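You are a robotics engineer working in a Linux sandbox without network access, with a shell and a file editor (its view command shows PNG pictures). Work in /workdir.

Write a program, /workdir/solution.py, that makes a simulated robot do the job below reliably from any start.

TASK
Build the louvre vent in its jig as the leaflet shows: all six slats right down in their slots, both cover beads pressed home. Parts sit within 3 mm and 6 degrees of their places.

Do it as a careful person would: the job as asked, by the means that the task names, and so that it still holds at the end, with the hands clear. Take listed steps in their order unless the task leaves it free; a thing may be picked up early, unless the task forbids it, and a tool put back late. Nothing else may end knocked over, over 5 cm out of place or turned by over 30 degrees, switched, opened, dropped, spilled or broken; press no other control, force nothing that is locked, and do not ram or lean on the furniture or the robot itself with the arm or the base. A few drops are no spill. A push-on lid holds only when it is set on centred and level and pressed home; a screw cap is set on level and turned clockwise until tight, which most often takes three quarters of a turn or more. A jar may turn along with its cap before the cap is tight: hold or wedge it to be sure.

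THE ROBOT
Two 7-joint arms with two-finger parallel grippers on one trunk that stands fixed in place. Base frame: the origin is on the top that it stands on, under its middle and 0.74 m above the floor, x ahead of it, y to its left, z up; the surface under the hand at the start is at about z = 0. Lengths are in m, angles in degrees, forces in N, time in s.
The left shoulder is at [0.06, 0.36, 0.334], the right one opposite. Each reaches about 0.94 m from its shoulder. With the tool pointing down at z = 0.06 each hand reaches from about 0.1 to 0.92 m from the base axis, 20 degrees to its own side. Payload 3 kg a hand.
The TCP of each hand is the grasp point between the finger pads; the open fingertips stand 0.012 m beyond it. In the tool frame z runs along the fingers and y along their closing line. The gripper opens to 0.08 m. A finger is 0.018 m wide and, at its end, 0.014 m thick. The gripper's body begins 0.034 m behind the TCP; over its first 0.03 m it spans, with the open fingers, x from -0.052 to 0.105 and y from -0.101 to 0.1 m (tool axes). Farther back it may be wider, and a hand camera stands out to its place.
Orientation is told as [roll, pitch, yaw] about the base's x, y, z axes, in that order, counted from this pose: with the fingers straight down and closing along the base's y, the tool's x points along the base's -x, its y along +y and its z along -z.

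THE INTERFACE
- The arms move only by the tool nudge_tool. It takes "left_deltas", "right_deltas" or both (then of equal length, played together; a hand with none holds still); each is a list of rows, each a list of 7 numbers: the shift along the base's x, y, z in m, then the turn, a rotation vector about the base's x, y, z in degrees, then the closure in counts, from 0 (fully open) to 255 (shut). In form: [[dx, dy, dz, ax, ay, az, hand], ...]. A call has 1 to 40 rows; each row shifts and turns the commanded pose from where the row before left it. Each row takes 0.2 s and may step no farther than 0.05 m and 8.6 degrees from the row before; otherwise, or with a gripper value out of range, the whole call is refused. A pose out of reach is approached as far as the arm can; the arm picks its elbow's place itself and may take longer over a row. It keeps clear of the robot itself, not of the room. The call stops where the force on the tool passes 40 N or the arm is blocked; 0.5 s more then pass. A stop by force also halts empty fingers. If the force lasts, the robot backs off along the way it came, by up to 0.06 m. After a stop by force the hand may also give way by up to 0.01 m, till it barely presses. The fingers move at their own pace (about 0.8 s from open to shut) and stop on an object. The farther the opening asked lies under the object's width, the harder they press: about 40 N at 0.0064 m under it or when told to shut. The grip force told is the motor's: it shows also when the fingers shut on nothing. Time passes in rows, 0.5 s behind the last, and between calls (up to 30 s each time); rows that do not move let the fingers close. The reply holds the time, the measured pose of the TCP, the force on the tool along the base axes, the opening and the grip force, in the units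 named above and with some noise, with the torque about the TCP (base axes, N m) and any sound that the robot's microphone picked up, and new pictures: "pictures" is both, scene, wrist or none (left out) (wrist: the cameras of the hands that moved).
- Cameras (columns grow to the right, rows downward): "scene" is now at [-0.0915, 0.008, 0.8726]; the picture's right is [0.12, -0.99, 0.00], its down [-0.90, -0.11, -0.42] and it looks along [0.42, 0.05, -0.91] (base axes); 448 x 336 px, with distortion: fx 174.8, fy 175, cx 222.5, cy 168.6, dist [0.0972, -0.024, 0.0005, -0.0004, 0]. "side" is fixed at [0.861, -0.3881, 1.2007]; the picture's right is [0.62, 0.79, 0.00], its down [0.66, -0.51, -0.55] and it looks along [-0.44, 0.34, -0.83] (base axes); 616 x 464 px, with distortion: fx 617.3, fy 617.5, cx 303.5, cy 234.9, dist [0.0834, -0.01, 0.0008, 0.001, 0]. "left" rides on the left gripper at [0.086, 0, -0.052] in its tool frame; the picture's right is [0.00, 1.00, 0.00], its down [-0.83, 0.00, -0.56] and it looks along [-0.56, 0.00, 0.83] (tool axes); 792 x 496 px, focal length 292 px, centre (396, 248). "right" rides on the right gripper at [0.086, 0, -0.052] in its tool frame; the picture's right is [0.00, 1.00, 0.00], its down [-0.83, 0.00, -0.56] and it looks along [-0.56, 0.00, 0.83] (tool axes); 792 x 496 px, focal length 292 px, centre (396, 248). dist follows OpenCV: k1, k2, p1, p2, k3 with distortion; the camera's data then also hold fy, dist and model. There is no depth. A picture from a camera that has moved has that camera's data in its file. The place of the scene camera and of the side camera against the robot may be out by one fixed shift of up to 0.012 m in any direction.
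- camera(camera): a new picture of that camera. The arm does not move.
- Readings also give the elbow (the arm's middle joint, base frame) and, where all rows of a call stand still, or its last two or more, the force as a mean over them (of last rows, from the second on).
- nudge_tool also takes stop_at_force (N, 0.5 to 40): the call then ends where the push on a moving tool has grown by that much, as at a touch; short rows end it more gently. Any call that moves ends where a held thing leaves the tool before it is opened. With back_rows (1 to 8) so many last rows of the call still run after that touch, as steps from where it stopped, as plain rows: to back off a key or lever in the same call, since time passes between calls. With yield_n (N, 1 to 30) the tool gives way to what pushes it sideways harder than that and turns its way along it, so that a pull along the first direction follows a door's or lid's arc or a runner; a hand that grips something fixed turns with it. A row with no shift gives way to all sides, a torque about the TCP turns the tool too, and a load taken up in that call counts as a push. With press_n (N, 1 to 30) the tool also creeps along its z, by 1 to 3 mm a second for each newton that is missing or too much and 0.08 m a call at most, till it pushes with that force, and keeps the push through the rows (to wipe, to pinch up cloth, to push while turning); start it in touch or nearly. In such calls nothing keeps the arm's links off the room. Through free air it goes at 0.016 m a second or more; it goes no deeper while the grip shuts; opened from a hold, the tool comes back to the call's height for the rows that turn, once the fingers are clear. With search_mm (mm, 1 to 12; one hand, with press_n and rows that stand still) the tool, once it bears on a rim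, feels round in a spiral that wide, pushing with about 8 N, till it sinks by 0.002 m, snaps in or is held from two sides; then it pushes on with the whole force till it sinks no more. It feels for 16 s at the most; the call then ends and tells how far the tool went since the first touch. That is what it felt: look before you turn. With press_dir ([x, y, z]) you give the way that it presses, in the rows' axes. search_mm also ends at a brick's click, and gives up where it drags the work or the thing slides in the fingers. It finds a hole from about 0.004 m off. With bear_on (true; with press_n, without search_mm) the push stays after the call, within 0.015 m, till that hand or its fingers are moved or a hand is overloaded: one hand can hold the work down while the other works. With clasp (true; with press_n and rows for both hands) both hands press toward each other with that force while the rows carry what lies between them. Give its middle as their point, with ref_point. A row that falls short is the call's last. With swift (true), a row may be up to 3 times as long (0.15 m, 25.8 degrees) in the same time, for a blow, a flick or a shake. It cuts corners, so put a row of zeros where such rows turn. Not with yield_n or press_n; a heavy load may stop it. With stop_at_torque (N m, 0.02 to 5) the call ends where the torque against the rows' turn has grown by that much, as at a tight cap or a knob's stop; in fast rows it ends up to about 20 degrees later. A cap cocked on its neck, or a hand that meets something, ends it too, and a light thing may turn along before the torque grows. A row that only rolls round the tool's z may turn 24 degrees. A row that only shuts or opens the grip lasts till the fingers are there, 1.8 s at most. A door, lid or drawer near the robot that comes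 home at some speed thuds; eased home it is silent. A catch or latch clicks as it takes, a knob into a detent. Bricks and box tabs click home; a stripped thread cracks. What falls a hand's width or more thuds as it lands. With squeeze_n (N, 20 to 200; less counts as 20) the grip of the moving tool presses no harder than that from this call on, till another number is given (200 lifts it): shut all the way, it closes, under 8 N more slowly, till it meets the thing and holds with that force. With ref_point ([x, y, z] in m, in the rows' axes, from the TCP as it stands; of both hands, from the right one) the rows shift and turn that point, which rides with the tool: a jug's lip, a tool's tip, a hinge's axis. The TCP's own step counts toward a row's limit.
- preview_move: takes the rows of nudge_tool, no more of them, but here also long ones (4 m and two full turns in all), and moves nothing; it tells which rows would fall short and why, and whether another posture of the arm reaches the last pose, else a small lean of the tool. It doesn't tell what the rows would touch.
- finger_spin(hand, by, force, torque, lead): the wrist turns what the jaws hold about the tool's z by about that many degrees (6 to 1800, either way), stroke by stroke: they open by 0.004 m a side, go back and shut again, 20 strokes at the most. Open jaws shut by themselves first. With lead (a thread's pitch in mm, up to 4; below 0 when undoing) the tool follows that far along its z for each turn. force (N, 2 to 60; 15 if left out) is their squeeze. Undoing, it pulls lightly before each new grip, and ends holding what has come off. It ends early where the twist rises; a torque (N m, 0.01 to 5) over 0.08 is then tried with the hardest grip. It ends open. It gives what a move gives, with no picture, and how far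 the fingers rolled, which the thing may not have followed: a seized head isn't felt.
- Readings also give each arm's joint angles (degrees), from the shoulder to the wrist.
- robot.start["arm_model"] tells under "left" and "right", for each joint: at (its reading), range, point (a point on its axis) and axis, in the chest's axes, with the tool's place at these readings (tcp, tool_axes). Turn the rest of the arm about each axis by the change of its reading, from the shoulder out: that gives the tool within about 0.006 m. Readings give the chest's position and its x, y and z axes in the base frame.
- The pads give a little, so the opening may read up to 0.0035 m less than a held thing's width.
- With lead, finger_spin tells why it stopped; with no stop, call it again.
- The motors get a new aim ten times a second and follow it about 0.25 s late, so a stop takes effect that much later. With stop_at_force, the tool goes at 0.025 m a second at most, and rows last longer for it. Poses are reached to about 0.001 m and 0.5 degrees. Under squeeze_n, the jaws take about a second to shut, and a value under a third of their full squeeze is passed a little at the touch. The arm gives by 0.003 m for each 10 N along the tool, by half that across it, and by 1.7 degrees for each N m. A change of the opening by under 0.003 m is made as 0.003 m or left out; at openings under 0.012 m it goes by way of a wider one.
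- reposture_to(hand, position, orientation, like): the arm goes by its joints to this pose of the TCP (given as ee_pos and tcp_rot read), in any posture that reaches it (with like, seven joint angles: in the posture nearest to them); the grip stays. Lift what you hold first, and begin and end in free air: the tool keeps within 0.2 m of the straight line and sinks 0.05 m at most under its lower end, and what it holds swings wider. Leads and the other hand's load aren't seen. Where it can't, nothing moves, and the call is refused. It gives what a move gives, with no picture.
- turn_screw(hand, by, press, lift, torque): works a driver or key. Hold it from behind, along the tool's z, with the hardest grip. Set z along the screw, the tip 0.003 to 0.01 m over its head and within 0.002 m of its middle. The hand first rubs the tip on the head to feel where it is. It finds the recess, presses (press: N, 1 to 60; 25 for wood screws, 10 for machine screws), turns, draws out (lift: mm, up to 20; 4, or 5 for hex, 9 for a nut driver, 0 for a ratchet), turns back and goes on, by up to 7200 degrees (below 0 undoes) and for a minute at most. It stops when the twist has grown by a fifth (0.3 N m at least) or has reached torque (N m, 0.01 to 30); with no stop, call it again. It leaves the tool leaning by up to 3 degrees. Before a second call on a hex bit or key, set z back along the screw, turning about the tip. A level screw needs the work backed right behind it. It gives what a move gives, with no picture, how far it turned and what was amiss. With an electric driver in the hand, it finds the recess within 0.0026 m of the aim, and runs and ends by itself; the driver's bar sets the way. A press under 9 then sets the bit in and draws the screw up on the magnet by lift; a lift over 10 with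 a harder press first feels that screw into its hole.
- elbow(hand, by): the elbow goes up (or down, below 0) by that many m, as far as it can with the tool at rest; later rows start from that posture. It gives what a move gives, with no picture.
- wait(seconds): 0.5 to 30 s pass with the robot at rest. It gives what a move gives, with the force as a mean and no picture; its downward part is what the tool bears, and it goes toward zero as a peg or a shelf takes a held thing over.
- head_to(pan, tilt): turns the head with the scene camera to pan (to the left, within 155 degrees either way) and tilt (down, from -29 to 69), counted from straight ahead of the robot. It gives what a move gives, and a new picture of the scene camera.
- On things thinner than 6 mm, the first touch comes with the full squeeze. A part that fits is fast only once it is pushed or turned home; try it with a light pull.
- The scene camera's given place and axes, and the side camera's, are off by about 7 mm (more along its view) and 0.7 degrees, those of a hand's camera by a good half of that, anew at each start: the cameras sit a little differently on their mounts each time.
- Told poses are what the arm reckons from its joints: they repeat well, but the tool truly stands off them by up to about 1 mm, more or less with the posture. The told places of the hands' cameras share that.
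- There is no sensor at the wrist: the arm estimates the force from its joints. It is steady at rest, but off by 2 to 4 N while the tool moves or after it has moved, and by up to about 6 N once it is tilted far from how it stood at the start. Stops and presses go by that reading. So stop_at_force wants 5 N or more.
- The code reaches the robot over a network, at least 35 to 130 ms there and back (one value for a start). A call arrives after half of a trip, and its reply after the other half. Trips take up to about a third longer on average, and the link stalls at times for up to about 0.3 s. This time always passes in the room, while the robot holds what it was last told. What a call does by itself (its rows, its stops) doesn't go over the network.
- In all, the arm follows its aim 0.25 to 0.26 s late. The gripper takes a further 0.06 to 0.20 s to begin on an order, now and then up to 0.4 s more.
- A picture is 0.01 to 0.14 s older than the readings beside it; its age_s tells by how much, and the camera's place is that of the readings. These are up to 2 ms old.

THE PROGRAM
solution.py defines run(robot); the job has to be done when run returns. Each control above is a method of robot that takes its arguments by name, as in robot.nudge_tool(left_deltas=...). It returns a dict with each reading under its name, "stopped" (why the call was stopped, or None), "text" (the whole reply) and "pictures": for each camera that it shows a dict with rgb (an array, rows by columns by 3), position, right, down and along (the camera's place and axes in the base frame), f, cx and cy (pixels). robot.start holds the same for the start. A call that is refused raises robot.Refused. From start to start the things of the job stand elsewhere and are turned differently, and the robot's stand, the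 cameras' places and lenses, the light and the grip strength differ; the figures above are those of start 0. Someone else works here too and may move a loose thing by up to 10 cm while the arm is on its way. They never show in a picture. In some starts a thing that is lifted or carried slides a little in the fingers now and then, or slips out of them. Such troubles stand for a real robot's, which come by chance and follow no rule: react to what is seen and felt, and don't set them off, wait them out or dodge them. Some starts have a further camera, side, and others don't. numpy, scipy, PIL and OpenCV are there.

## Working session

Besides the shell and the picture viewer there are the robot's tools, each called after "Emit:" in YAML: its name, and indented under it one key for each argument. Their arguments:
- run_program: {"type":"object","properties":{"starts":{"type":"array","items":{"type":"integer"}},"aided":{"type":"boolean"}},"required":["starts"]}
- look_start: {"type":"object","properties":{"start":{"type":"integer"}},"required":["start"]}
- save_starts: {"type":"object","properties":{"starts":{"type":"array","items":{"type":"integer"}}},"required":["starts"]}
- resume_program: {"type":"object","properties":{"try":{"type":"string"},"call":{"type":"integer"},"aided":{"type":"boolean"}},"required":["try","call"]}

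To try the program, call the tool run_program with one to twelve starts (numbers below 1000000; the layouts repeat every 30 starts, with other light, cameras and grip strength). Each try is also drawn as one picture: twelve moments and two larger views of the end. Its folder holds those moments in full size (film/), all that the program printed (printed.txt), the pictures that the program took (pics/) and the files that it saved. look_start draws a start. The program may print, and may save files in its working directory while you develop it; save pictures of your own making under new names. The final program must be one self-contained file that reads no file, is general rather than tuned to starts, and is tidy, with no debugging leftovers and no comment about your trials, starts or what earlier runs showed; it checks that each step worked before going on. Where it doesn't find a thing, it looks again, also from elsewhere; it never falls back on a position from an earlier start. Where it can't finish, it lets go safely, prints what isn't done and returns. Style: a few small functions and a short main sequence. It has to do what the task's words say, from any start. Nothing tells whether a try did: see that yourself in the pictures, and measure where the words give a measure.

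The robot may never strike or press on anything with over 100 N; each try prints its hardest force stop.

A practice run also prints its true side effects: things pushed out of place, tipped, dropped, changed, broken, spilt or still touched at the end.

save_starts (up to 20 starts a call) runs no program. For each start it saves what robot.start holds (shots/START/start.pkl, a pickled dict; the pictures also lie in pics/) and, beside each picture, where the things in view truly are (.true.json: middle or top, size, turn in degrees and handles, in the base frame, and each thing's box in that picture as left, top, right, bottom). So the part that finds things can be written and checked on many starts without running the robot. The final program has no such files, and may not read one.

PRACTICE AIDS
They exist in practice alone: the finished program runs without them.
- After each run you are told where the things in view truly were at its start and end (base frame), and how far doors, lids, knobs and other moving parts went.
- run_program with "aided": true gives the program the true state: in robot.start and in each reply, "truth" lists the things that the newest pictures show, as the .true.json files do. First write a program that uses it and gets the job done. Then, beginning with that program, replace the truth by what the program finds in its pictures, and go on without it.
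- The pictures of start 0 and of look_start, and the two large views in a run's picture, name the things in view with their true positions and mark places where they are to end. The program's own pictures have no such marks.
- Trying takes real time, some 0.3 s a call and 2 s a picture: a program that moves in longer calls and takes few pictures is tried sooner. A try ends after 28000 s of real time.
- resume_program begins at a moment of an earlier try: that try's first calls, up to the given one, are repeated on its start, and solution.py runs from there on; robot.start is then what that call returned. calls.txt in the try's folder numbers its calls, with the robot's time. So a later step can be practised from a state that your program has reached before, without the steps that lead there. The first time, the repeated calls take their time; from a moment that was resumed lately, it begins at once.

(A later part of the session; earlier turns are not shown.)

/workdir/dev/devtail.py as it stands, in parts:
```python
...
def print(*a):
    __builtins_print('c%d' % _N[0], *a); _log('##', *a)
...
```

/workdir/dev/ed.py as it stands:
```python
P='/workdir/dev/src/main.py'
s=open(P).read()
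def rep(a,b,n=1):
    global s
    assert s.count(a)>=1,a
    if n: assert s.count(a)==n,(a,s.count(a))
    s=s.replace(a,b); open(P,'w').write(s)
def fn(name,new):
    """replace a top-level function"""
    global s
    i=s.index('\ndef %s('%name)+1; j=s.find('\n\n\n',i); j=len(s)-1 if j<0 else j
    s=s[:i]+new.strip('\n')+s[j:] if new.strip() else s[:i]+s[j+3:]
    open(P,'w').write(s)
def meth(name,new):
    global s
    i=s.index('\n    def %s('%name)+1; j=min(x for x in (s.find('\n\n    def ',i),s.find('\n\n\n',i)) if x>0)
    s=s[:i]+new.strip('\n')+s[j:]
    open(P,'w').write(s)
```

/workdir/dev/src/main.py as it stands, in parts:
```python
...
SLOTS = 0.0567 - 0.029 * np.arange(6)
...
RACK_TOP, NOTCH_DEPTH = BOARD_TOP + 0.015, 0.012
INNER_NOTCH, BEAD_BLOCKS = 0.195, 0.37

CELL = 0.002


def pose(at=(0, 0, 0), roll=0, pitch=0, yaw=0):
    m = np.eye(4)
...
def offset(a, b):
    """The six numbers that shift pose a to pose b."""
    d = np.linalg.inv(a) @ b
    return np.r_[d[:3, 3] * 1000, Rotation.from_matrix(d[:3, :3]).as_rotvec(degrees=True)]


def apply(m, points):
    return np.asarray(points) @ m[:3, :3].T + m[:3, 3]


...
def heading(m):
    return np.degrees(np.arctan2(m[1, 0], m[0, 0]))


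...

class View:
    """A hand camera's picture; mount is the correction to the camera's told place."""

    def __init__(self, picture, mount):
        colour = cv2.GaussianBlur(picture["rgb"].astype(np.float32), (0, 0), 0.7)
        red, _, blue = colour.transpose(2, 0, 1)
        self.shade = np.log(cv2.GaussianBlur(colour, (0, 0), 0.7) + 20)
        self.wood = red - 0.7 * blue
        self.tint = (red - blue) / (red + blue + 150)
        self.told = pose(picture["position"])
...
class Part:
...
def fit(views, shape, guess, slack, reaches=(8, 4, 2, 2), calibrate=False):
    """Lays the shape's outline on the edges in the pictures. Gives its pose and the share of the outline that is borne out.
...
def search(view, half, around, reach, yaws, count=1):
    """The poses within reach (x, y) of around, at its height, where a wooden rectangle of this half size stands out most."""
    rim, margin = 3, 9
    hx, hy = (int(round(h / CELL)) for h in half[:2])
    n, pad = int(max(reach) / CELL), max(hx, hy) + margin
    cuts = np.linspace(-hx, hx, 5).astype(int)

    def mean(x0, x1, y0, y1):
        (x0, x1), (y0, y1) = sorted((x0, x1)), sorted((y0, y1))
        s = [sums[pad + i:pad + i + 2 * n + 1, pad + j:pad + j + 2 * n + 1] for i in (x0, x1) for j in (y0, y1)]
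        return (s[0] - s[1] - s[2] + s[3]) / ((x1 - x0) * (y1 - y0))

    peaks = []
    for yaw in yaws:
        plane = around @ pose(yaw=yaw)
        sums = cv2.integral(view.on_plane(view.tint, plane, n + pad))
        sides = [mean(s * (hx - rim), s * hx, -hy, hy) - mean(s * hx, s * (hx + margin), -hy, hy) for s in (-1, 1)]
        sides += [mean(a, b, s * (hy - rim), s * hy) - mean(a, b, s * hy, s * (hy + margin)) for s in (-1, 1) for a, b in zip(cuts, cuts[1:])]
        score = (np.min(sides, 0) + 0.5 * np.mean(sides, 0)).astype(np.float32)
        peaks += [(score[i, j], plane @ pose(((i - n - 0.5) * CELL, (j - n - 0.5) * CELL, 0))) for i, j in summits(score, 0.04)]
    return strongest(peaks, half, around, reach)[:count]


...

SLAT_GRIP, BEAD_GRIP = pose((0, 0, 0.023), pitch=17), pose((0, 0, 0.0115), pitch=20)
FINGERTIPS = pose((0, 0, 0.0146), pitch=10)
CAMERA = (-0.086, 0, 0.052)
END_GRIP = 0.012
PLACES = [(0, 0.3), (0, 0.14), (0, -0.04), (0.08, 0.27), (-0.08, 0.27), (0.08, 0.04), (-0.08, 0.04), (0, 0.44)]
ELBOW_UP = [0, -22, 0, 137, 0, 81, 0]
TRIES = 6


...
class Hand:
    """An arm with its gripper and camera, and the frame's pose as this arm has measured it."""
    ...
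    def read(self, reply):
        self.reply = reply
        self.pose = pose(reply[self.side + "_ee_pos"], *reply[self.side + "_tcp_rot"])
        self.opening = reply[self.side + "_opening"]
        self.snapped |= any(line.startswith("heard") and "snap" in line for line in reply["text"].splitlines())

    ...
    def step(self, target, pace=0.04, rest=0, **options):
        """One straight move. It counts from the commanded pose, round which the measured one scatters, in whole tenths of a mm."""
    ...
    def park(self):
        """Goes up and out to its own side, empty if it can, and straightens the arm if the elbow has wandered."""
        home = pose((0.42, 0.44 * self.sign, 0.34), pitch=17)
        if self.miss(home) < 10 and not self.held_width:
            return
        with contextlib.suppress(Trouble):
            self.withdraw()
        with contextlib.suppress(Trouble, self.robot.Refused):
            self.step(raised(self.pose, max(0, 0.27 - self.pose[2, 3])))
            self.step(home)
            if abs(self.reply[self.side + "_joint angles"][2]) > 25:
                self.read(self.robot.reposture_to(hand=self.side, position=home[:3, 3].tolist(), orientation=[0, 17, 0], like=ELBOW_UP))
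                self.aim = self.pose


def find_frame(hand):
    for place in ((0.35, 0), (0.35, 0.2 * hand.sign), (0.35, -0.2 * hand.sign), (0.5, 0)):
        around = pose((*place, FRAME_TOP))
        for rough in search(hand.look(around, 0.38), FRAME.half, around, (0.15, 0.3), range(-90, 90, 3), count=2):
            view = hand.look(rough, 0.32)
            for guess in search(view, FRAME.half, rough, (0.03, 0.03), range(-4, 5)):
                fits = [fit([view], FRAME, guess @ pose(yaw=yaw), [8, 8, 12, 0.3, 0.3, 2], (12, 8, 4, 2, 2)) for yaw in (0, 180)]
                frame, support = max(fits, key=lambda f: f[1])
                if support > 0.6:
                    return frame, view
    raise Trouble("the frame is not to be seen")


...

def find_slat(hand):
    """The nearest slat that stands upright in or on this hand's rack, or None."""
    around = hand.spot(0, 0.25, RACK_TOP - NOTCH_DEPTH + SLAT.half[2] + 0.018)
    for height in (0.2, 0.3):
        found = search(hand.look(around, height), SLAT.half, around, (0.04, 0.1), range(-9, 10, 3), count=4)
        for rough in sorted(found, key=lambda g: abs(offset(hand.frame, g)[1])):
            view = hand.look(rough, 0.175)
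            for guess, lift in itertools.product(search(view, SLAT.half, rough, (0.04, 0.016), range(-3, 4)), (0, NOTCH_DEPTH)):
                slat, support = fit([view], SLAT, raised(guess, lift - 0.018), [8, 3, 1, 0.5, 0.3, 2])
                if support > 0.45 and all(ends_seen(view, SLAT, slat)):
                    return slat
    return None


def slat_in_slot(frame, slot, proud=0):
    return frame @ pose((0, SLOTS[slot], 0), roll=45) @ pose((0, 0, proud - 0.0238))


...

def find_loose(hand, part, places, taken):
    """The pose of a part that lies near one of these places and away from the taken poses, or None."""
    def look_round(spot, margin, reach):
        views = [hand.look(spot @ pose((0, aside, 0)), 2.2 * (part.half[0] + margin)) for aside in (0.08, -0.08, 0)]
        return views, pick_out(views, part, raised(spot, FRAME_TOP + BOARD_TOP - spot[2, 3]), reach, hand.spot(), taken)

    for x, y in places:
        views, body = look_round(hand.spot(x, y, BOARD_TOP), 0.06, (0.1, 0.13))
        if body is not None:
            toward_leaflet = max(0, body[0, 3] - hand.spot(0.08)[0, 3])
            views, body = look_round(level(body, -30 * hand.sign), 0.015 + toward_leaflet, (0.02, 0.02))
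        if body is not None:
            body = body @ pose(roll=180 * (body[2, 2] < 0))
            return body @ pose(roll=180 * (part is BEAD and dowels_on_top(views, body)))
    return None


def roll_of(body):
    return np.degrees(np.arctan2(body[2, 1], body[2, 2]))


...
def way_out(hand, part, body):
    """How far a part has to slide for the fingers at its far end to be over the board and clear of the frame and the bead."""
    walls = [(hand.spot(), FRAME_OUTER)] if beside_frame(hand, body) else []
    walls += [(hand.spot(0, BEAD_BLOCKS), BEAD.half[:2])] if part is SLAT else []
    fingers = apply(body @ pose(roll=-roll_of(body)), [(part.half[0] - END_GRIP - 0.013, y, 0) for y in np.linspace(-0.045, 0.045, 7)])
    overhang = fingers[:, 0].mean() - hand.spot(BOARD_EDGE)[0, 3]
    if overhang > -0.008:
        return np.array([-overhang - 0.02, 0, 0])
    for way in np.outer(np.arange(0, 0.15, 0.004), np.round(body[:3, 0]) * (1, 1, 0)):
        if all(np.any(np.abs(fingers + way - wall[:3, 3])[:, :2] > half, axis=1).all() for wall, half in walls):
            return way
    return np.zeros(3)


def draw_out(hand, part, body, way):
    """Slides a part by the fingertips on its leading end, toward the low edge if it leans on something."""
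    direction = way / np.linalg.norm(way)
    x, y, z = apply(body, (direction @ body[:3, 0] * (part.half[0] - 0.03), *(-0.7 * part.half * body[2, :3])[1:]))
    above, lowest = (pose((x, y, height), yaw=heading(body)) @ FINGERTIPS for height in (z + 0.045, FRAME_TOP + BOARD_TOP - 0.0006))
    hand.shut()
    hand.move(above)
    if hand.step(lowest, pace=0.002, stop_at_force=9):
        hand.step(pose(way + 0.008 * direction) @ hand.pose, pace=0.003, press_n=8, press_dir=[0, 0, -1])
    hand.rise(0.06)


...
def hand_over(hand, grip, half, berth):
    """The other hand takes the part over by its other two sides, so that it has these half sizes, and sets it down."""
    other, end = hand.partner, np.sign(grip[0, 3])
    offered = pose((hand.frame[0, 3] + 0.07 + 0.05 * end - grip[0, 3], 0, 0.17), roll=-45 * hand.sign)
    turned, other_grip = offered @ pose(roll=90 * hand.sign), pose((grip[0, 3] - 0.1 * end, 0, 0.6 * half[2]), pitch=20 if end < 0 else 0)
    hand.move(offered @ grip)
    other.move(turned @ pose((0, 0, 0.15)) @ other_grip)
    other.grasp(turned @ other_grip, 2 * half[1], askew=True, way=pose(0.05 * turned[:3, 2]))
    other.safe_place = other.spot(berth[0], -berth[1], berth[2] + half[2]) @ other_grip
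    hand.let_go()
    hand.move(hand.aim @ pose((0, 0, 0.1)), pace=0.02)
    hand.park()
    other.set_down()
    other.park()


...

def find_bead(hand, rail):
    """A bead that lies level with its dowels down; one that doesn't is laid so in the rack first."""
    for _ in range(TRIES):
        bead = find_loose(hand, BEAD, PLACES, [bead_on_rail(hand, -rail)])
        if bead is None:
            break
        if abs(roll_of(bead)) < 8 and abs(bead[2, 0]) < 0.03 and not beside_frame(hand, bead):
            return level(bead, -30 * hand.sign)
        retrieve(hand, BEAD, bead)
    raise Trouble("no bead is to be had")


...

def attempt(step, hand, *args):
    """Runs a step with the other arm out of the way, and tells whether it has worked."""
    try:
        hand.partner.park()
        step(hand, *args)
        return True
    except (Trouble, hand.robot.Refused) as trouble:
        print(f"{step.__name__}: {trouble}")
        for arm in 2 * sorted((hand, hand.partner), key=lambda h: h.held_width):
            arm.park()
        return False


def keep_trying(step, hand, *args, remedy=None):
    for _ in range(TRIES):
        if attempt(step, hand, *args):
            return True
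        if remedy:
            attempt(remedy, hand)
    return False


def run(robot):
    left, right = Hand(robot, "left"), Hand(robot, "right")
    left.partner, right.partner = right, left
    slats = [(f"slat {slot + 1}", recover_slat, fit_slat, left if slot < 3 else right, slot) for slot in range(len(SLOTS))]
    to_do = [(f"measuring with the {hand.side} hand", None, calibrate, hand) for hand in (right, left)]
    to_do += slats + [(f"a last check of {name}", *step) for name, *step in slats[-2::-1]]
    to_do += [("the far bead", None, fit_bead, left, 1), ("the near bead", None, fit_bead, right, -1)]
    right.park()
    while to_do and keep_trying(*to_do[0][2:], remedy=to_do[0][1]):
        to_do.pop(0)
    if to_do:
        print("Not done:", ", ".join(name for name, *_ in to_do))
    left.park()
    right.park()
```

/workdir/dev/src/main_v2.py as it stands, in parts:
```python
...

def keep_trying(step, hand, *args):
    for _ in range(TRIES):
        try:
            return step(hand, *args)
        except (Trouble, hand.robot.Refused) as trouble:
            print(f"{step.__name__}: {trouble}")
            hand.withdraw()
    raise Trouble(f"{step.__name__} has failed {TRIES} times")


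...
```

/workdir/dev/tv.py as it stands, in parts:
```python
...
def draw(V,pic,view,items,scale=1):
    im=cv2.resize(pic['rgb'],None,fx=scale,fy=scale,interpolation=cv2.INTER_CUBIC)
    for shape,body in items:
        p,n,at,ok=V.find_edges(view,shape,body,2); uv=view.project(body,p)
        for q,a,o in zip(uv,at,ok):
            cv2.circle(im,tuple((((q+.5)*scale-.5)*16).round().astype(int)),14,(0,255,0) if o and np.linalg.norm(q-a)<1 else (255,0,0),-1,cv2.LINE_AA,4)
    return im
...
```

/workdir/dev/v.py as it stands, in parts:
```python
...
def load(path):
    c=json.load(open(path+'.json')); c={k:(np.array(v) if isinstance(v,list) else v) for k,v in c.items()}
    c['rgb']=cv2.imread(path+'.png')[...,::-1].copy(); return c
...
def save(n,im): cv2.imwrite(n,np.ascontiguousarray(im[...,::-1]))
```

```bash
cd /workdir/dev; cp src/main.py src/main_v7.py; cat > /tmp/e.py <<'EOF'
import sys; sys.path.insert(0,'/workdir/dev')
from ed import *
rep("return np.array([-overhang - 0.02, 0, 0])","return np.array([-overhang - 0.013, 0, 0])")
rep("hand.step(pose(way + 0.008 * direction) @ hand.pose","hand.step(pose(way + 0.015 * direction) @ hand.pose")
fn('keep_trying','''
def keep_trying(step, hand, *args):
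    for _ in range(TRIES):
        if attempt(step, hand, *args):
            return True
        if step is fit_slat:
            attempt(recover_slat, hand)
    return False
''')
fn('run','''
def run(robot):
    left, right = Hand(robot, "left"), Hand(robot, "right")
    left.partner, right.partner = right, left
    slats = [(f"slat {slot + 1}", fit_slat, left if slot < 3 else right, slot) for slot in range(len(SLOTS))]
    to_do = [("measuring the frame", calibrate, hand) for hand in (right, left)]
    to_do += slats + slats[-2::-1]  # the way back checks that each is still down
    to_do += [("the far bead", fit_bead, left, 1), ("the near bead", fit_bead, right, -1)]
    right.park()
    while to_do and keep_trying(*to_do[0][1:]):
        to_do.pop(0)
    if to_do:
        print("Not done, or not checked:", ", ".join(dict.fromkeys(name for name, *_ in to_do)))
    left.park()
    right.park()
''')
rep('''INNER_NOTCH, BEAD_BLOCKS = 0.195, 0.37

CELL = 0.002


def pose(''','''INNER_NOTCH, BEAD_BLOCKS = 0.195, 0.37


# Poses

def pose(''')
rep('''class View:
''','''# Seeing

CELL = 0.002  # the grid on which pictures are searched


class View:
''')
rep('''SLAT_GRIP, BEAD_GRIP = pose((0, 0, 0.023), pitch=17), pose((0, 0, 0.0115), pitch=20)
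FINGERTIPS = pose((0, 0, 0.0146), pitch=10)
CAMERA = (-0.086, 0, 0.052)
END_GRIP = 0.012
PLACES = [(0, 0.3), (0, 0.14), (0, -0.04), (0.08, 0.27), (-0.08, 0.27), (0.08, 0.04), (-0.08, 0.04), (0, 0.44)]
ELBOW_UP = [0, -22, 0, 137, 0, 81, 0]
TRIES = 6
''','''# Moving

SLAT_GRIP, BEAD_GRIP = pose((0, 0, 0.023), pitch=17), pose((0, 0, 0.0115), pitch=20)  # the hand against the part
FINGERTIPS = pose((0, 0, 0.0146), pitch=10)  # the shut hand against a spot that it touches
CAMERA = (-0.086, 0, 0.052)
ELBOW_UP = [0, -22, 0, 137, 0, 81, 0]
TRIES = 6
''')
rep('''def find_frame(hand):
''','''# The frame

def find_frame(hand):
''')
rep('''def find_slat(hand):
''','''# The slats

def find_slat(hand):
''')
rep('''def find_loose(hand, part, places, taken):
''','''# Parts that have fallen or been moved

PLACES = [(0, 0.3), (0, 0.14), (0, -0.04), (0.08, 0.27), (-0.08, 0.27), (0.08, 0.04), (-0.08, 0.04), (0, 0.44)]  # where to look
END_GRIP = 0.012


def find_loose(hand, part, places, taken):
''')
rep('''def find_bead(hand, rail):
''','''# The beads

def find_bead(hand, rail):
''')
rep('''def attempt(step, hand, *args):
''','''# The job

def attempt(step, hand, *args):
''')
EOF
python3 /tmp/e.py; python3 -m pyflakes src/main.py 2>&1 | head; awk 'length>132{print FILENAME": "FNR": "length}' src/main.py; python3 - <<'EOF'
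import re,ast
s=open('/workdir/dev/src/main.py').read()
t=ast.parse(s)
names=set()
for n in ast.walk(t):
    if isinstance(n,(ast.FunctionDef,ast.ClassDef)): names.add(n.name)
for n in t.body:
    if isinstance(n,ast.Assign):
        for x in ast.walk(n.targets[0]):
            if isinstance(x,ast.Name): names.add(x.id)
print([n for n in names if len(re.findall(r'\b%s\b'%n,s))<2])
EOF
```

```text
python3.13: No module named pyflakes
src/main.py: 245: 142
src/main.py: 474: 136
src/main.py: 647: 135
src/main.py: 691: 138
[]
```

```bash
cd /workdir/dev; cat > /tmp/e.py <<'EOF'
import sys; sys.path.insert(0,'/workdir/dev')
from ed import *
rep('''        sides += [mean(a, b, s * (hy - rim), s * hy) - mean(a, b, s * hy, s * (hy + margin)) for s in (-1, 1) for a, b in zip(cuts, cuts[1:])]
''','''        sides += [mean(a, b, s * (hy - rim), s * hy) - mean(a, b, s * hy, s * (hy + margin))
                  for s in (-1, 1) for a, b in zip(cuts, cuts[1:])]
''')
rep('''                self.read(self.robot.reposture_to(hand=self.side, position=home[:3, 3].tolist(), orientation=[0, 17, 0], like=ELBOW_UP))
''','''                self.read(self.robot.reposture_to(hand=self.side, position=home[:3, 3].tolist(), orientation=[0, 17, 0],
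                                                  like=ELBOW_UP))
''')
rep('''    fingers = apply(body @ pose(roll=-roll_of(body)), [(part.half[0] - END_GRIP - 0.013, y, 0) for y in np.linspace(-0.045, 0.045, 7)])
''','''    across = [(part.half[0] - END_GRIP - 0.013, y, 0) for y in np.linspace(-0.045, 0.045, 7)]
    fingers = apply(body @ pose(roll=-roll_of(body)), across)
''')
rep('''    turned, other_grip = offered @ pose(roll=90 * hand.sign), pose((grip[0, 3] - 0.1 * end, 0, 0.6 * half[2]), pitch=20 if end < 0 else 0)
''','''    turned = offered @ pose(roll=90 * hand.sign)
    other_grip = pose((grip[0, 3] - 0.1 * end, 0, 0.6 * half[2]), pitch=20 if end < 0 else 0)
''')
EOF
python3 /tmp/e.py; cp src/main.py ../solution.py; cd ..; python3 -c "import solution; print('ok')"; rm -rf __pycache__; cp dev/src/main.py dev/src/main_v8.py
```

```text
ok
```

Emit:
run_program:
  starts: [515,516,517,518,519,520]
  aided: false

```text
start 515: the program ran to its end; ended at 355 s after 179 calls; force stops 0; side effects: none; picture: runs/053_start515/film.png
truly, at the start (base frame, m): louvre slat middle [0.31, 0.215, 0.043], turned -90.0 degrees; louvre slat middle [0.31, 0.265, 0.043], turned -90.0 degrees; louvre slat middle [0.31, 0.315, 0.043], turned -90.0 degrees; louvre slat middle [0.31, -0.175, 0.043], turned -90.0 degrees; louvre slat middle [0.31, -0.225, 0.043], turned -90.0 degrees; louvre slat middle [0.31, -0.275, 0.043], turned -90.0 degrees; cover bead middle [0.31, -0.35, 0.033], turned 0.0 degrees; cover bead middle [0.31, 0.39, 0.033], turned 0.0 degrees; louvre vent leaflet middle [0.58, 0.081, 0.133], turned -89.0 degrees
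truly, at the end (base frame, m): louvre slat middle [0.31, 0.094, 0.039], turned -90.0 degrees; louvre slat middle [0.31, 0.065, 0.039], turned -90.0 degrees; louvre slat middle [0.31, 0.036, 0.039], turned -90.0 degrees; louvre slat middle [0.31, 0.007, 0.039], turned -90.0 degrees; louvre slat middle [0.31, -0.022, 0.039], turned -90.0 degrees; louvre slat middle [0.31, -0.051, 0.039], turned -90.0 degrees; cover bead middle [0.236, 0.021, 0.057], turned 90.0 degrees; cover bead middle [0.384, 0.021, 0.057], turned -90.0 degrees; blue buffing cloth middle [0.301, 0.555, 0.018], its own corners [[0.192, 0.526, 0.001], [0.3, 0.552, 0.001], [0.421, 0.622, 0.001], [0.324, 0.491, 0.001]], 26% lying open

start 516: the program ran to its end; ended at 348 s after 174 calls; force stops 0; side effects: none; picture: runs/053_start516/film.png
truly, at the start (base frame, m): louvre slat middle [0.36, 0.265, 0.043], turned -90.0 degrees; louvre slat middle [0.36, 0.315, 0.043], turned -90.0 degrees; louvre slat middle [0.36, 0.365, 0.043], turned -90.0 degrees; louvre slat middle [0.36, -0.125, 0.043], turned -90.0 degrees; louvre slat middle [0.36, -0.175, 0.043], turned -90.0 degrees; louvre slat middle [0.36, -0.225, 0.043], turned -90.0 degrees; cover bead middle [0.36, -0.3, 0.033], turned 0.0 degrees; cover bead middle [0.36, 0.44, 0.033], turned 0.0 degrees; louvre vent leaflet middle [0.621, 0.105, 0.133], turned -91.0 degrees; louvre frame middle [0.36, 0.07, 0.038], turned -90.0 degrees; louvre vent kit board middle [0.36, 0.07, 0.018], turned -90.0 degrees
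truly, at the end (base frame, m): louvre slat middle [0.359, 0.144, 0.039], turned -90.0 degrees; louvre slat middle [0.359, 0.115, 0.039], turned -90.0 degrees; louvre slat middle [0.359, 0.086, 0.039], turned -90.0 degrees; louvre slat middle [0.359, 0.057, 0.039], turned -90.0 degrees; louvre slat middle [0.359, 0.028, 0.039], turned -90.0 degrees; louvre slat middle [0.36, -0.001, 0.039], turned -90.0 degrees; cover bead middle [0.285, 0.07, 0.057], turned 90.0 degrees; cover bead middle [0.433, 0.07, 0.057], turned -90.0 degrees; blue buffing cloth middle [0.351, 0.605, 0.018], its own corners [[0.242, 0.576, 0.001], [0.35, 0.602, 0.001], [0.471, 0.672, 0.001], [0.374, 0.541, 0.001]], 26% lying open

start 517: the program ran to its end; ended at 360 s after 176 calls; force stops 1, the hardest at 48 N; side effects: none; picture: runs/053_start517/film.png
truly, at the start (base frame, m): louvre slat middle [0.31, 0.315, 0.043], turned -90.0 degrees; louvre slat middle [0.31, 0.365, 0.043], turned -90.0 degrees; louvre slat middle [0.31, 0.415, 0.043], turned -90.0 degrees; louvre slat middle [0.31, -0.075, 0.043], turned -90.0 degrees; louvre slat middle [0.31, -0.125, 0.043], turned -90.0 degrees; louvre slat middle [0.31, -0.175, 0.043], turned -90.0 degrees; cover bead middle [0.31, -0.25, 0.033], turned 0.0 degrees; cover bead middle [0.31, 0.49, 0.033], turned 0.0 degrees; louvre vent leaflet middle [0.596, 0.053, 0.133], turned -90.0 degrees; louvre frame middle [0.31, 0.12, 0.038], turned -90.0 degrees; blue buffing cloth middle [0.301, 0.655, 0.018], its own corners [[0.192, 0.626, 0.001], [0.3, 0.652, 0.001], [0.421, 0.722, 0.001], [0.324, 0.591, 0.001]], 26% lying open; louvre vent kit board middle [0.31, 0.12, 0.018], turned -90.0 degrees
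truly, at the end (base frame, m): louvre slat middle [0.309, 0.193, 0.039], turned -90.0 degrees; louvre slat middle [0.309, 0.164, 0.039], turned -90.0 degrees; louvre slat middle [0.31, 0.135, 0.039], turned -90.0 degrees; louvre slat middle [0.31, 0.106, 0.039], turned -90.0 degrees; louvre slat middle [0.31, 0.077, 0.039], turned -90.0 degrees; louvre slat middle [0.31, 0.048, 0.039], turned -90.0 degrees; cover bead middle [0.236, 0.119, 0.057], turned 90.0 degrees; cover bead middle [0.384, 0.12, 0.057], turned -90.0 degrees; blue buffing cloth middle [0.301, 0.655, 0.018], its own corners [[0.192, 0.626, 0.001], [0.3, 0.652, 0.001], [0.421, 0.722, 0.001], [0.324, 0.591, 0.001]], 26% lying open

start 518: the program ran to its end; ended at 376 s after 175 calls; force stops 0; side effects: none; picture: runs/053_start518/film.png
truly, at the start (base frame, m): louvre slat middle [0.31, 0.215, 0.043], turned -90.0 degrees; louvre slat middle [0.31, 0.265, 0.043], turned -90.0 degrees; louvre slat middle [0.31, 0.315, 0.043], turned -90.0 degrees; louvre slat middle [0.31, -0.175, 0.043], turned -90.0 degrees; louvre slat middle [0.31, -0.225, 0.043], turned -90.0 degrees; louvre slat middle [0.31, -0.275, 0.043], turned -90.0 degrees; cover bead middle [0.31, -0.35, 0.033], turned 0.0 degrees; cover bead middle [0.31, 0.39, 0.033], turned 0.0 degrees; louvre vent leaflet middle [0.583, -0.034, 0.133], turned -85.0 degrees; louvre frame middle [0.31, 0.02, 0.038], turned -90.0 degrees; louvre vent kit board middle [0.31, 0.02, 0.018], turned -90.0 degrees
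truly, at the end (base frame, m): louvre slat middle [0.31, 0.094, 0.039], turned -90.0 degrees; louvre slat middle [0.31, 0.065, 0.039], turned -90.0 degrees; louvre slat middle [0.31, 0.036, 0.039], turned -90.0 degrees; louvre slat middle [0.31, 0.007, 0.039], turned -90.0 degrees; louvre slat middle [0.31, -0.022, 0.039], turned -90.0 degrees; louvre slat middle [0.31, -0.051, 0.039], turned -90.0 degrees; cover bead middle [0.236, 0.021, 0.057], turned 90.0 degrees; cover bead middle [0.384, 0.02, 0.057], turned -90.0 degrees; blue buffing cloth middle [0.301, 0.555, 0.018], its own corners [[0.192, 0.526, 0.001], [0.3, 0.552, 0.001], [0.421, 0.622, 0.001], [0.324, 0.491, 0.001]], 26% lying open
truly, parts that move: brown carton left wall turns from 90 (shut) to 0 (open) degrees: 2 at the start, 2 to 2 on the way, 2 at the end; brown carton left bottom flap turns from 90 (shut) to 0 (open) degrees: 0 at the start, 0 to 0 on the way, 0 at the end; brown carton front bottom flap turns from 90 (shut) to 0 (open) degrees: 0 at the start, 0 to 0 on the way, 0 at the end

start 519: the program ran to its end; ended at 921 s after 279 calls; force stops 0; side effects: none; picture: runs/053_start519/film.png
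truly, at the start (base frame, m): louvre slat middle [0.36, 0.265, 0.043], turned -90.0 degrees; louvre slat middle [0.36, 0.315, 0.043], turned -90.0 degrees; louvre slat middle [0.36, 0.365, 0.043], turned -90.0 degrees; louvre slat middle [0.36, -0.125, 0.043], turned -90.0 degrees; louvre slat middle [0.36, -0.175, 0.043], turned -90.0 degrees; louvre slat middle [0.36, -0.225, 0.043], turned -90.0 degrees; cover bead middle [0.36, -0.3, 0.033], turned 0.0 degrees; cover bead middle [0.36, 0.44, 0.033], turned 0.0 degrees; louvre vent leaflet middle [0.623, 0.024, 0.133], turned -91.0 degrees; blue buffing cloth middle [0.351, 0.605, 0.018], its own corners [[0.242, 0.576, 0.001], [0.35, 0.602, 0.001], [0.471, 0.672, 0.001], [0.374, 0.541, 0.001]], 26% lying open
truly, at the end (base frame, m): louvre slat middle [0.36, 0.144, 0.039], turned -90.0 degrees; louvre slat middle [0.36, 0.115, 0.039], turned -90.0 degrees; louvre slat middle [0.361, 0.086, 0.039], turned -90.0 degrees; louvre slat middle [0.36, 0.057, 0.039], turned -90.0 degrees; louvre slat middle [0.36, 0.028, 0.039], turned -90.0 degrees; louvre slat middle [0.36, -0.001, 0.039], turned -90.0 degrees; cover bead middle [0.286, 0.07, 0.057], turned 90.0 degrees; cover bead middle [0.434, 0.07, 0.057], turned -90.0 degrees; blue buffing cloth middle [0.351, 0.605, 0.018], its own corners [[0.242, 0.576, 0.001], [0.35, 0.602, 0.001], [0.471, 0.672, 0.001], [0.374, 0.541, 0.001]], 26% lying open
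fit_slat: the slat does not enter its slot
fit_slat: the slat is not down in its slot
fit_slat: the slat is not down in its slot

start 520: the program ran to its end; ended at 341 s after 173 calls; force stops 0; side effects: none; picture: runs/053_start520/film.png
truly, at the start (base frame, m): louvre slat middle [0.36, 0.215, 0.043], turned -90.0 degrees; louvre slat middle [0.36, 0.265, 0.043], turned -90.0 degrees; louvre slat middle [0.36, 0.315, 0.043], turned -90.0 degrees; louvre slat middle [0.36, -0.175, 0.043], turned -90.0 degrees; louvre slat middle [0.36, -0.225, 0.043], turned -90.0 degrees; louvre slat middle [0.36, -0.275, 0.043], turned -90.0 degrees; cover bead middle [0.36, -0.35, 0.033], turned 0.0 degrees; cover bead middle [0.36, 0.39, 0.033], turned 0.0 degrees; louvre vent leaflet middle [0.617, 0.058, 0.133], turned -93.0 degrees; louvre frame middle [0.36, 0.02, 0.038], turned -90.0 degrees; louvre vent kit board middle [0.36, 0.02, 0.018], turned -90.0 degrees; blue buffing cloth middle [0.351, 0.555, 0.018], its own corners [[0.242, 0.526, 0.001], [0.35, 0.552, 0.001], [0.471, 0.622, 0.001], [0.374, 0.491, 0.001]], 26% lying open
truly, at the end (base frame, m): louvre slat middle [0.36, 0.094, 0.039], turned -90.0 degrees; louvre slat middle [0.36, 0.065, 0.039], turned -90.0 degrees; louvre slat middle [0.36, 0.036, 0.039], turned -90.0 degrees; louvre slat middle [0.36, 0.007, 0.039], turned -90.0 degrees; louvre slat middle [0.36, -0.022, 0.039], turned -90.0 degrees; louvre slat middle [0.36, -0.051, 0.039], turned -90.0 degrees; cover bead middle [0.286, 0.021, 0.057], turned 90.0 degrees; cover bead middle [0.434, 0.021, 0.057], turned -90.0 degrees; blue buffing cloth middle [0.351, 0.555, 0.018], its own corners [[0.242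, 0.526, 0.001], [0.35, 0.552, 0.001], [0.471, 0.622, 0.001], [0.374, 0.491, 0.001]], 26% lying open
```

```bash
cd /workdir/runs; head -c 600 053_start517/calls.txt; echo; grep -n -i -E "limit|stopp" 053_start517/calls.txt | cut -c1-260; echo; cat 053_start519/printed.txt; wc 053_start519/calls.txt; ls 053_start519/pics | tr '\n' ' ' | cut -c1-1500
```

```text
1 1.2 s nudge_tool
2 2.0 s nudge_tool
3 5.8 s nudge_tool
4 7.0 s nudge_tool
5 7.8 s nudge_tool
6 9.0 s nudge_tool
7 13.2 s nudge_tool
8 15.7 s nudge_tool
9 17.7 s nudge_tool
10 19.6 s nudge_tool
11 22.4 s nudge_tool
12 26.0 s nudge_tool
13 27.4 s nudge_tool
14 28.6 s nudge_tool
15 31.8 s nudge_tool
16 35.2 s nudge_tool
17 37.5 s nudge_tool
18 39.5 s nudge_tool
19 41.4 s nudge_tool
20 44.1 s nudge_tool
21 47.8 s nudge_tool
22 49.8 s nudge_tool
23 52.0 s nudge_tool
24 53.7 s nudge_tool
25 55.1 s nudge_tool
26 57.9 s nudge_tool
27 59.1 s nudge_tool
28 61.1 s nudge_tool
29 63.1 s nudge_tool
30 64.

fit_slat: the slat does not enter its slot
fit_slat: the slat is not down in its slot
fit_slat: the slat is not down in its slot
 279 1116 6249 053_start519/calls.txt
000_left.json 000_left.png 000_right.json 000_right.png 000_scene.json 000_scene.png 000_side.json 000_side.png 008_right.json 008_right.png 010_right.json 010_right.png 011_right.json 011_right.png 012_right.json 012_right.png 014_right.json 014_right.png 015_right.json 015_right.png 021_left.json 021_left.png 022_left.json 022_left.png 024_left.json 024_left.png 025_left.json 025_left.png 026_left.json 026_left.png 028_left.json 028_left.png 029_left.json 029_left.png 031_left.json 031_left.png 032_left.json 032_left.png 038_left.json 038_left.png 064_left.json 064_left.png 066_left.json 066_left.png 067_left.json 067_left.png 068_left.json 068_left.png 069_left.json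 069_left.png 071_left.json 071_left.png 073_left.json 073_left.png 074_left.json 074_left.png 080_left.json 080_left.png 088_left.json 088_left.png 089_left.json 089_left.png 091_left.json 091_left.png 092_left.json 092_left.png 098_left.json 098_left.png 106_left.json 106_left.png 107_left.json 107_left.png 108_left.json 108_left.png 110_left.json 110_left.png 115_left.json 115_left.png 123_left.json 123_left.png 128_right.json 128_right.png 129_right.json 129_right.png 131_right.json 131_right.png 136_right.json 136_right.png 144_right.json 144_right.png 145_right.json 145_right.png 146_right.json 146_right.png 148_right.json 148_right.png 153_right.json 153_right.png 161_right.json 161_right.png 162_right.json 162_right.png 163_right.json 163_right.png 164_right.json 164_right.png 170_right.json 170_right.pn
```

View /workdir/runs/053_start519/film.png

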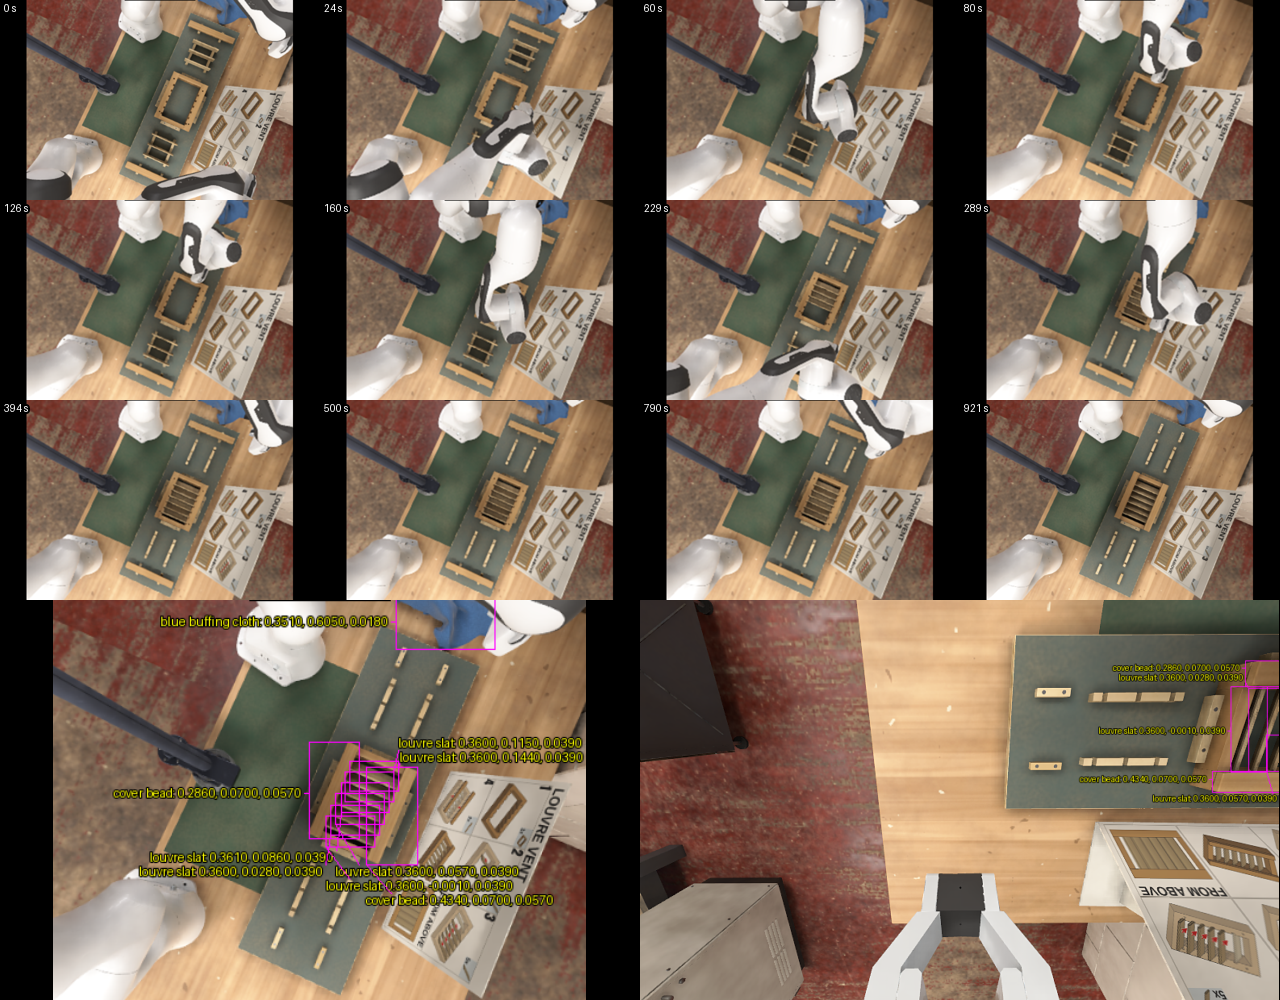

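```bash
cd /workdir/runs/053_start519; ls pics | grep png | tr '\n' ' ' | sed 's/.png//g'; echo; for f in pics/1[7-9]*_left.json pics/2*_left.json; do python3 -c "
import json,sys
j=json.load(open('$f')); print('$f'[5:8], [round(x*1000) for x in j['position']], end=' | ')"; done; cat /workdir/dev/v.py | head -20
```

```text
000_left 000_right 000_scene 000_side 008_right 010_right 011_right 012_right 014_right 015_right 021_left 022_left 024_left 025_left 026_left 028_left 029_left 031_left 032_left 038_left 064_left 066_left 067_left 068_left 069_left 071_left 073_left 074_left 080_left 088_left 089_left 091_left 092_left 098_left 106_left 107_left 108_left 110_left 115_left 123_left 128_right 129_right 131_right 136_right 144_right 145_right 146_right 148_right 153_right 161_right 162_right 163_right 164_right 170_right 178_right 179_right 180_right 184_left 191_left 196_left 197_left 198_left 199_left 200_left 201_left 203_left 204_left 205_left 207_left 208_left 209_left 211_left 212_left 213_left 215_left 216_left 217_left 219_left 220_left 221_left 223_left 224_left 225_left 227_left 228_left 229_left 231_left 237_left 241_left 242_left 243_left 244_left 245_left 246_left 248_left 249_left 250_left 251_left 252_left 253_left 255_left 256_left 257_left 258_left 259_left 260_left 262_left 263_left 264_left 265_left 266_left 267_left 269_left 270_left 271_left 272_left 273_left 274_left 275_left 276_left 277_left 278_left 280_left 286_left 290_left 301_right 302_right 303_right 304_right 305_right 306_right 307_right 314_right 318_right 
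184 [360, 71, 237] | 191 [362, 71, 237] | 196 [361, 321, 261] | 197 [361, 321, 362] | 198 [361, 452, 297] | 199 [361, 292, 296] | 200 [361, 372, 296] | 201 [361, 292, 297] | 203 [360, 131, 297] | 204 [361, 212, 297] | 205 [361, 111, 297] | 207 [361, -48, 297] | 208 [361, 32, 297] | 209 [441, 422, 296] | 211 [441, 262, 296] | 212 [441, 343, 297] | 213 [281, 422, 296] | 215 [281, 263, 297] | 216 [281, 342, 297] | 217 [441, 191, 297] | 219 [441, 32, 296] | 220 [441, 113, 297] | 221 [281, 192, 296] | 223 [281, 32, 297] | 224 [281, 112, 297] | 225 [361, 592, 297] | 227 [361, 432, 297] | 228 [361, 513, 296] | 229 [360, 70, 236] | 231 [360, 100, 236] | 237 [361, 100, 236] | 241 [361, 322, 261] | 242 [361, 322, 362] | 243 [361, 452, 296] | 244 [362, 292, 297] | 245 [361, 372, 296] | 246 [361, 292, 296] | 248 [361, 132, 296] | 249 [361, 212, 296] | 250 [361, 112, 296] | 251 [361, -48, 296] | 252 [361, 32, 296] | 253 [441, 422, 296] | 255 [441, 262, 297] | 256 [441, 342, 296] | 257 [281, 421, 297] | 258 [281, 261, 296] | 259 [281, 342, 296] | 260 [442, 192, 297] | 262 [441, 32, 297] | 263 [441, 112, 296] | 264 [281, 192, 297] | 265 [281, 32, 297] | 266 [281, 112, 297] | 267 [362, 592, 296] | 269 [361, 432, 297] | 270 [362, 512, 296] | 271 [361, 100, 237] | 272 [361, 129, 237] | 273 [361, 72, 256] | 274 [361, 452, 412] | 275 [360, 292, 412] | 276 [360, 372, 412] | 277 [360, 521, 331] | 278 [360, 361, 331] | 280 [360, 441, 331] | 286 [434, 132, 183] | 290 [434, 134, 152] | import cv2,json,numpy as np
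def load(path):
    c=json.load(open(path+'.json')); c={k:(np.array(v) if isinstance(v,list) else v) for k,v in c.items()}
    c['rgb']=cv2.imread(path+'.png')[...,::-1].copy(); return c
def proj(c,P):
    d=np.asarray(P,float)-c['position']; x=d@c['right']; y=d@c['down']; z=d@c['along']
    x=x/z;y=y/z
    if 'dist' in c:
        k1,k2,p1,p2,k3=c['dist']; r=x*x+y*y; g=1+k1*r+k2*r*r+k3*r**3
        x,y=x*g+2*p1*x*y+p2*(r+2*x*x), y*g+p1*(r+2*y*y)+2*p2*x*y
    return np.stack([c['cx']+c['f']*x,c['cy']+c.get('fy',c['f'])*y],-1)
def back(c,uv,axis=2,val=0.056):
    uv=np.asarray(uv,float)
    d=c['along']+((uv[...,:1]-c['cx'])*c['right']+(uv[...,1:]-c['cy'])*c['down'])/c['f']
    t=(val-c['position'][axis])/d[...,axis]
    return c['position']+d*t[...,None]
def ortho(c,o,u,v,w,h,res):
    a,b=np.meshgrid(np.arange(int(w/res))*res,np.arange(int(h/res))*res)
    P=np.array(o)+a[...,None]*np.array(u)+b[...,None]*np.array(v)
    m=proj(c,P).astype(np.float32)
```

```bash
cd /workdir/dev; cat > t22.py <<'EOF'
from tv import *
import main as V
d='/workdir/runs/053_start519/pics/'
mount=np.zeros(6)
views=[V.View(load(d+'%03d_left'%c),mount) for c in (22,24,25,26,28)]
frame=V.pose((0.36,0.07,V.FRAME_TOP))
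for k in range(1,6):
    flat=V.pose((*frame[:2,3],V.FRAME_TOP),yaw=V.heading(frame))
    frame,s=V.fit(views[:k],V.FRAME,flat,[8,8,1,.1,.1,2],(14,8,4,2,2),calibrate=True)
print(frame[:3,3],V.heading(frame),s,mount)
ims=[]
for c,slot in ((123,2),(184,2),(191,2),(229,2),(106,1),(231,1),(237,1),(271,1),(272,0)):
    pic=load(d+'%03d_left'%c); view=V.View(pic,mount)
    f,s=V.fit([view],V.FRAME,frame,[2,2,1,.03,.03,.5],(12,6,3,2))
    g=[V.slat_in_slot(f,slot,p) for p in np.arange(0,.036,.004)]
    r=[V.fit([view],V.SLAT,x,[.1,.1,3,.1,2,.1],(4,2,2)) for x in g]
    print(c,slot,'frame %.2f'%s,' '.join('%.2f(%.1f,%.1f)'%(s,V.offset(g[0],b)[2],V.offset(g[0],b)[4]) for b,s in r))
    b=max(r,key=lambda x:x[1])[0]
    im=draw(V,pic,view,[(V.SLAT,b)],2)[0:640,440:1160]; cv2.putText(im,str(c),(5,20),0,.7,(255,255,0),2); ims.append(im)
save('t.png',np.vstack([np.hstack(ims[1:4]),np.hstack(ims[5:8])]))
EOF
python3 t22.py
```

```text
[0.36 0.07 0.06] 0.006875884561744826 0.9598373157092018 [ 0.78 -3.5  -3.53  0.13 -0.26  0.26]
123 2 frame 0.90 0.51(-0.0,0.0) 0.51(0.0,0.0) 0.00(8.0,0.0) 0.24(16.2,-0.5) 0.23(16.4,-0.2) 0.22(16.7,0.2) 0.00(24.0,0.0) 0.00(28.0,0.0) 0.04(32.8,0.1)
184 2 frame 0.91 0.51(0.1,0.1) 0.51(0.1,0.1) 0.00(8.0,-0.0) 0.23(16.0,0.5) 0.23(16.3,0.8) 0.23(16.4,0.6) 0.00(24.0,-0.0) 0.00(28.0,-0.0) 0.56(35.5,-0.2)
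191 2 frame 0.91 0.44(0.1,0.1) 0.44(0.1,0.1) 0.00(8.0,0.0) 0.22(16.0,-0.4) 0.22(16.2,-0.3) 0.19(16.5,-0.1) 0.00(24.0,0.0) 0.00(28.0,0.0) 0.62(35.5,-0.0)
229 2 frame 0.89 0.52(-0.0,0.0) 0.53(0.0,0.0) 0.00(8.0,-0.0) 0.21(16.1,0.2) 0.21(16.1,0.2) 0.22(16.2,0.2) 0.00(24.0,-0.0) 0.00(28.0,-0.0) 0.03(32.9,0.0)
106 1 frame 0.98 0.47(-0.1,-0.0) 0.47(-0.1,-0.0) 0.00(8.0,-0.0) 0.21(15.4,1.2) 0.24(15.6,1.3) 0.23(15.7,1.1) 0.00(24.0,0.0) 0.00(28.0,-0.0) 0.33(35.9,0.1)
231 1 frame 0.98 0.42(0.0,0.1) 0.42(0.1,0.1) 0.00(8.0,0.0) 0.25(15.6,0.8) 0.25(15.7,0.7) 0.20(16.2,0.2) 0.00(24.0,0.0) 0.00(28.0,0.0) 0.63(35.5,-0.1)
237 1 frame 0.99 0.42(-0.1,0.0) 0.42(-0.0,0.0) 0.00(8.0,0.0) 0.24(15.4,1.0) 0.23(15.7,0.8) 0.23(15.8,0.8) 0.01(24.1,-0.0) 0.00(28.0,0.0) 0.62(35.4,-0.1)
271 1 frame 0.97 0.42(0.0,-0.1) 0.42(0.1,-0.1) 0.00(8.0,-0.0) 0.23(15.7,1.0) 0.23(15.7,0.9) 0.23(15.8,1.0) 0.00(24.0,-0.0) 0.00(28.0,-0.0) 0.03(32.9,0.0)
272 0 frame 0.99 0.73(-0.1,-0.1) 0.72(-0.1,-0.1) 0.00(8.0,0.0) 0.00(12.0,0.0) 0.00(16.0,0.0) 0.00(20.0,0.0) 0.00(24.0,0.0) 0.00(28.0,0.0) 0.62(35.6,-0.1)
```

View /workdir/dev/t.png

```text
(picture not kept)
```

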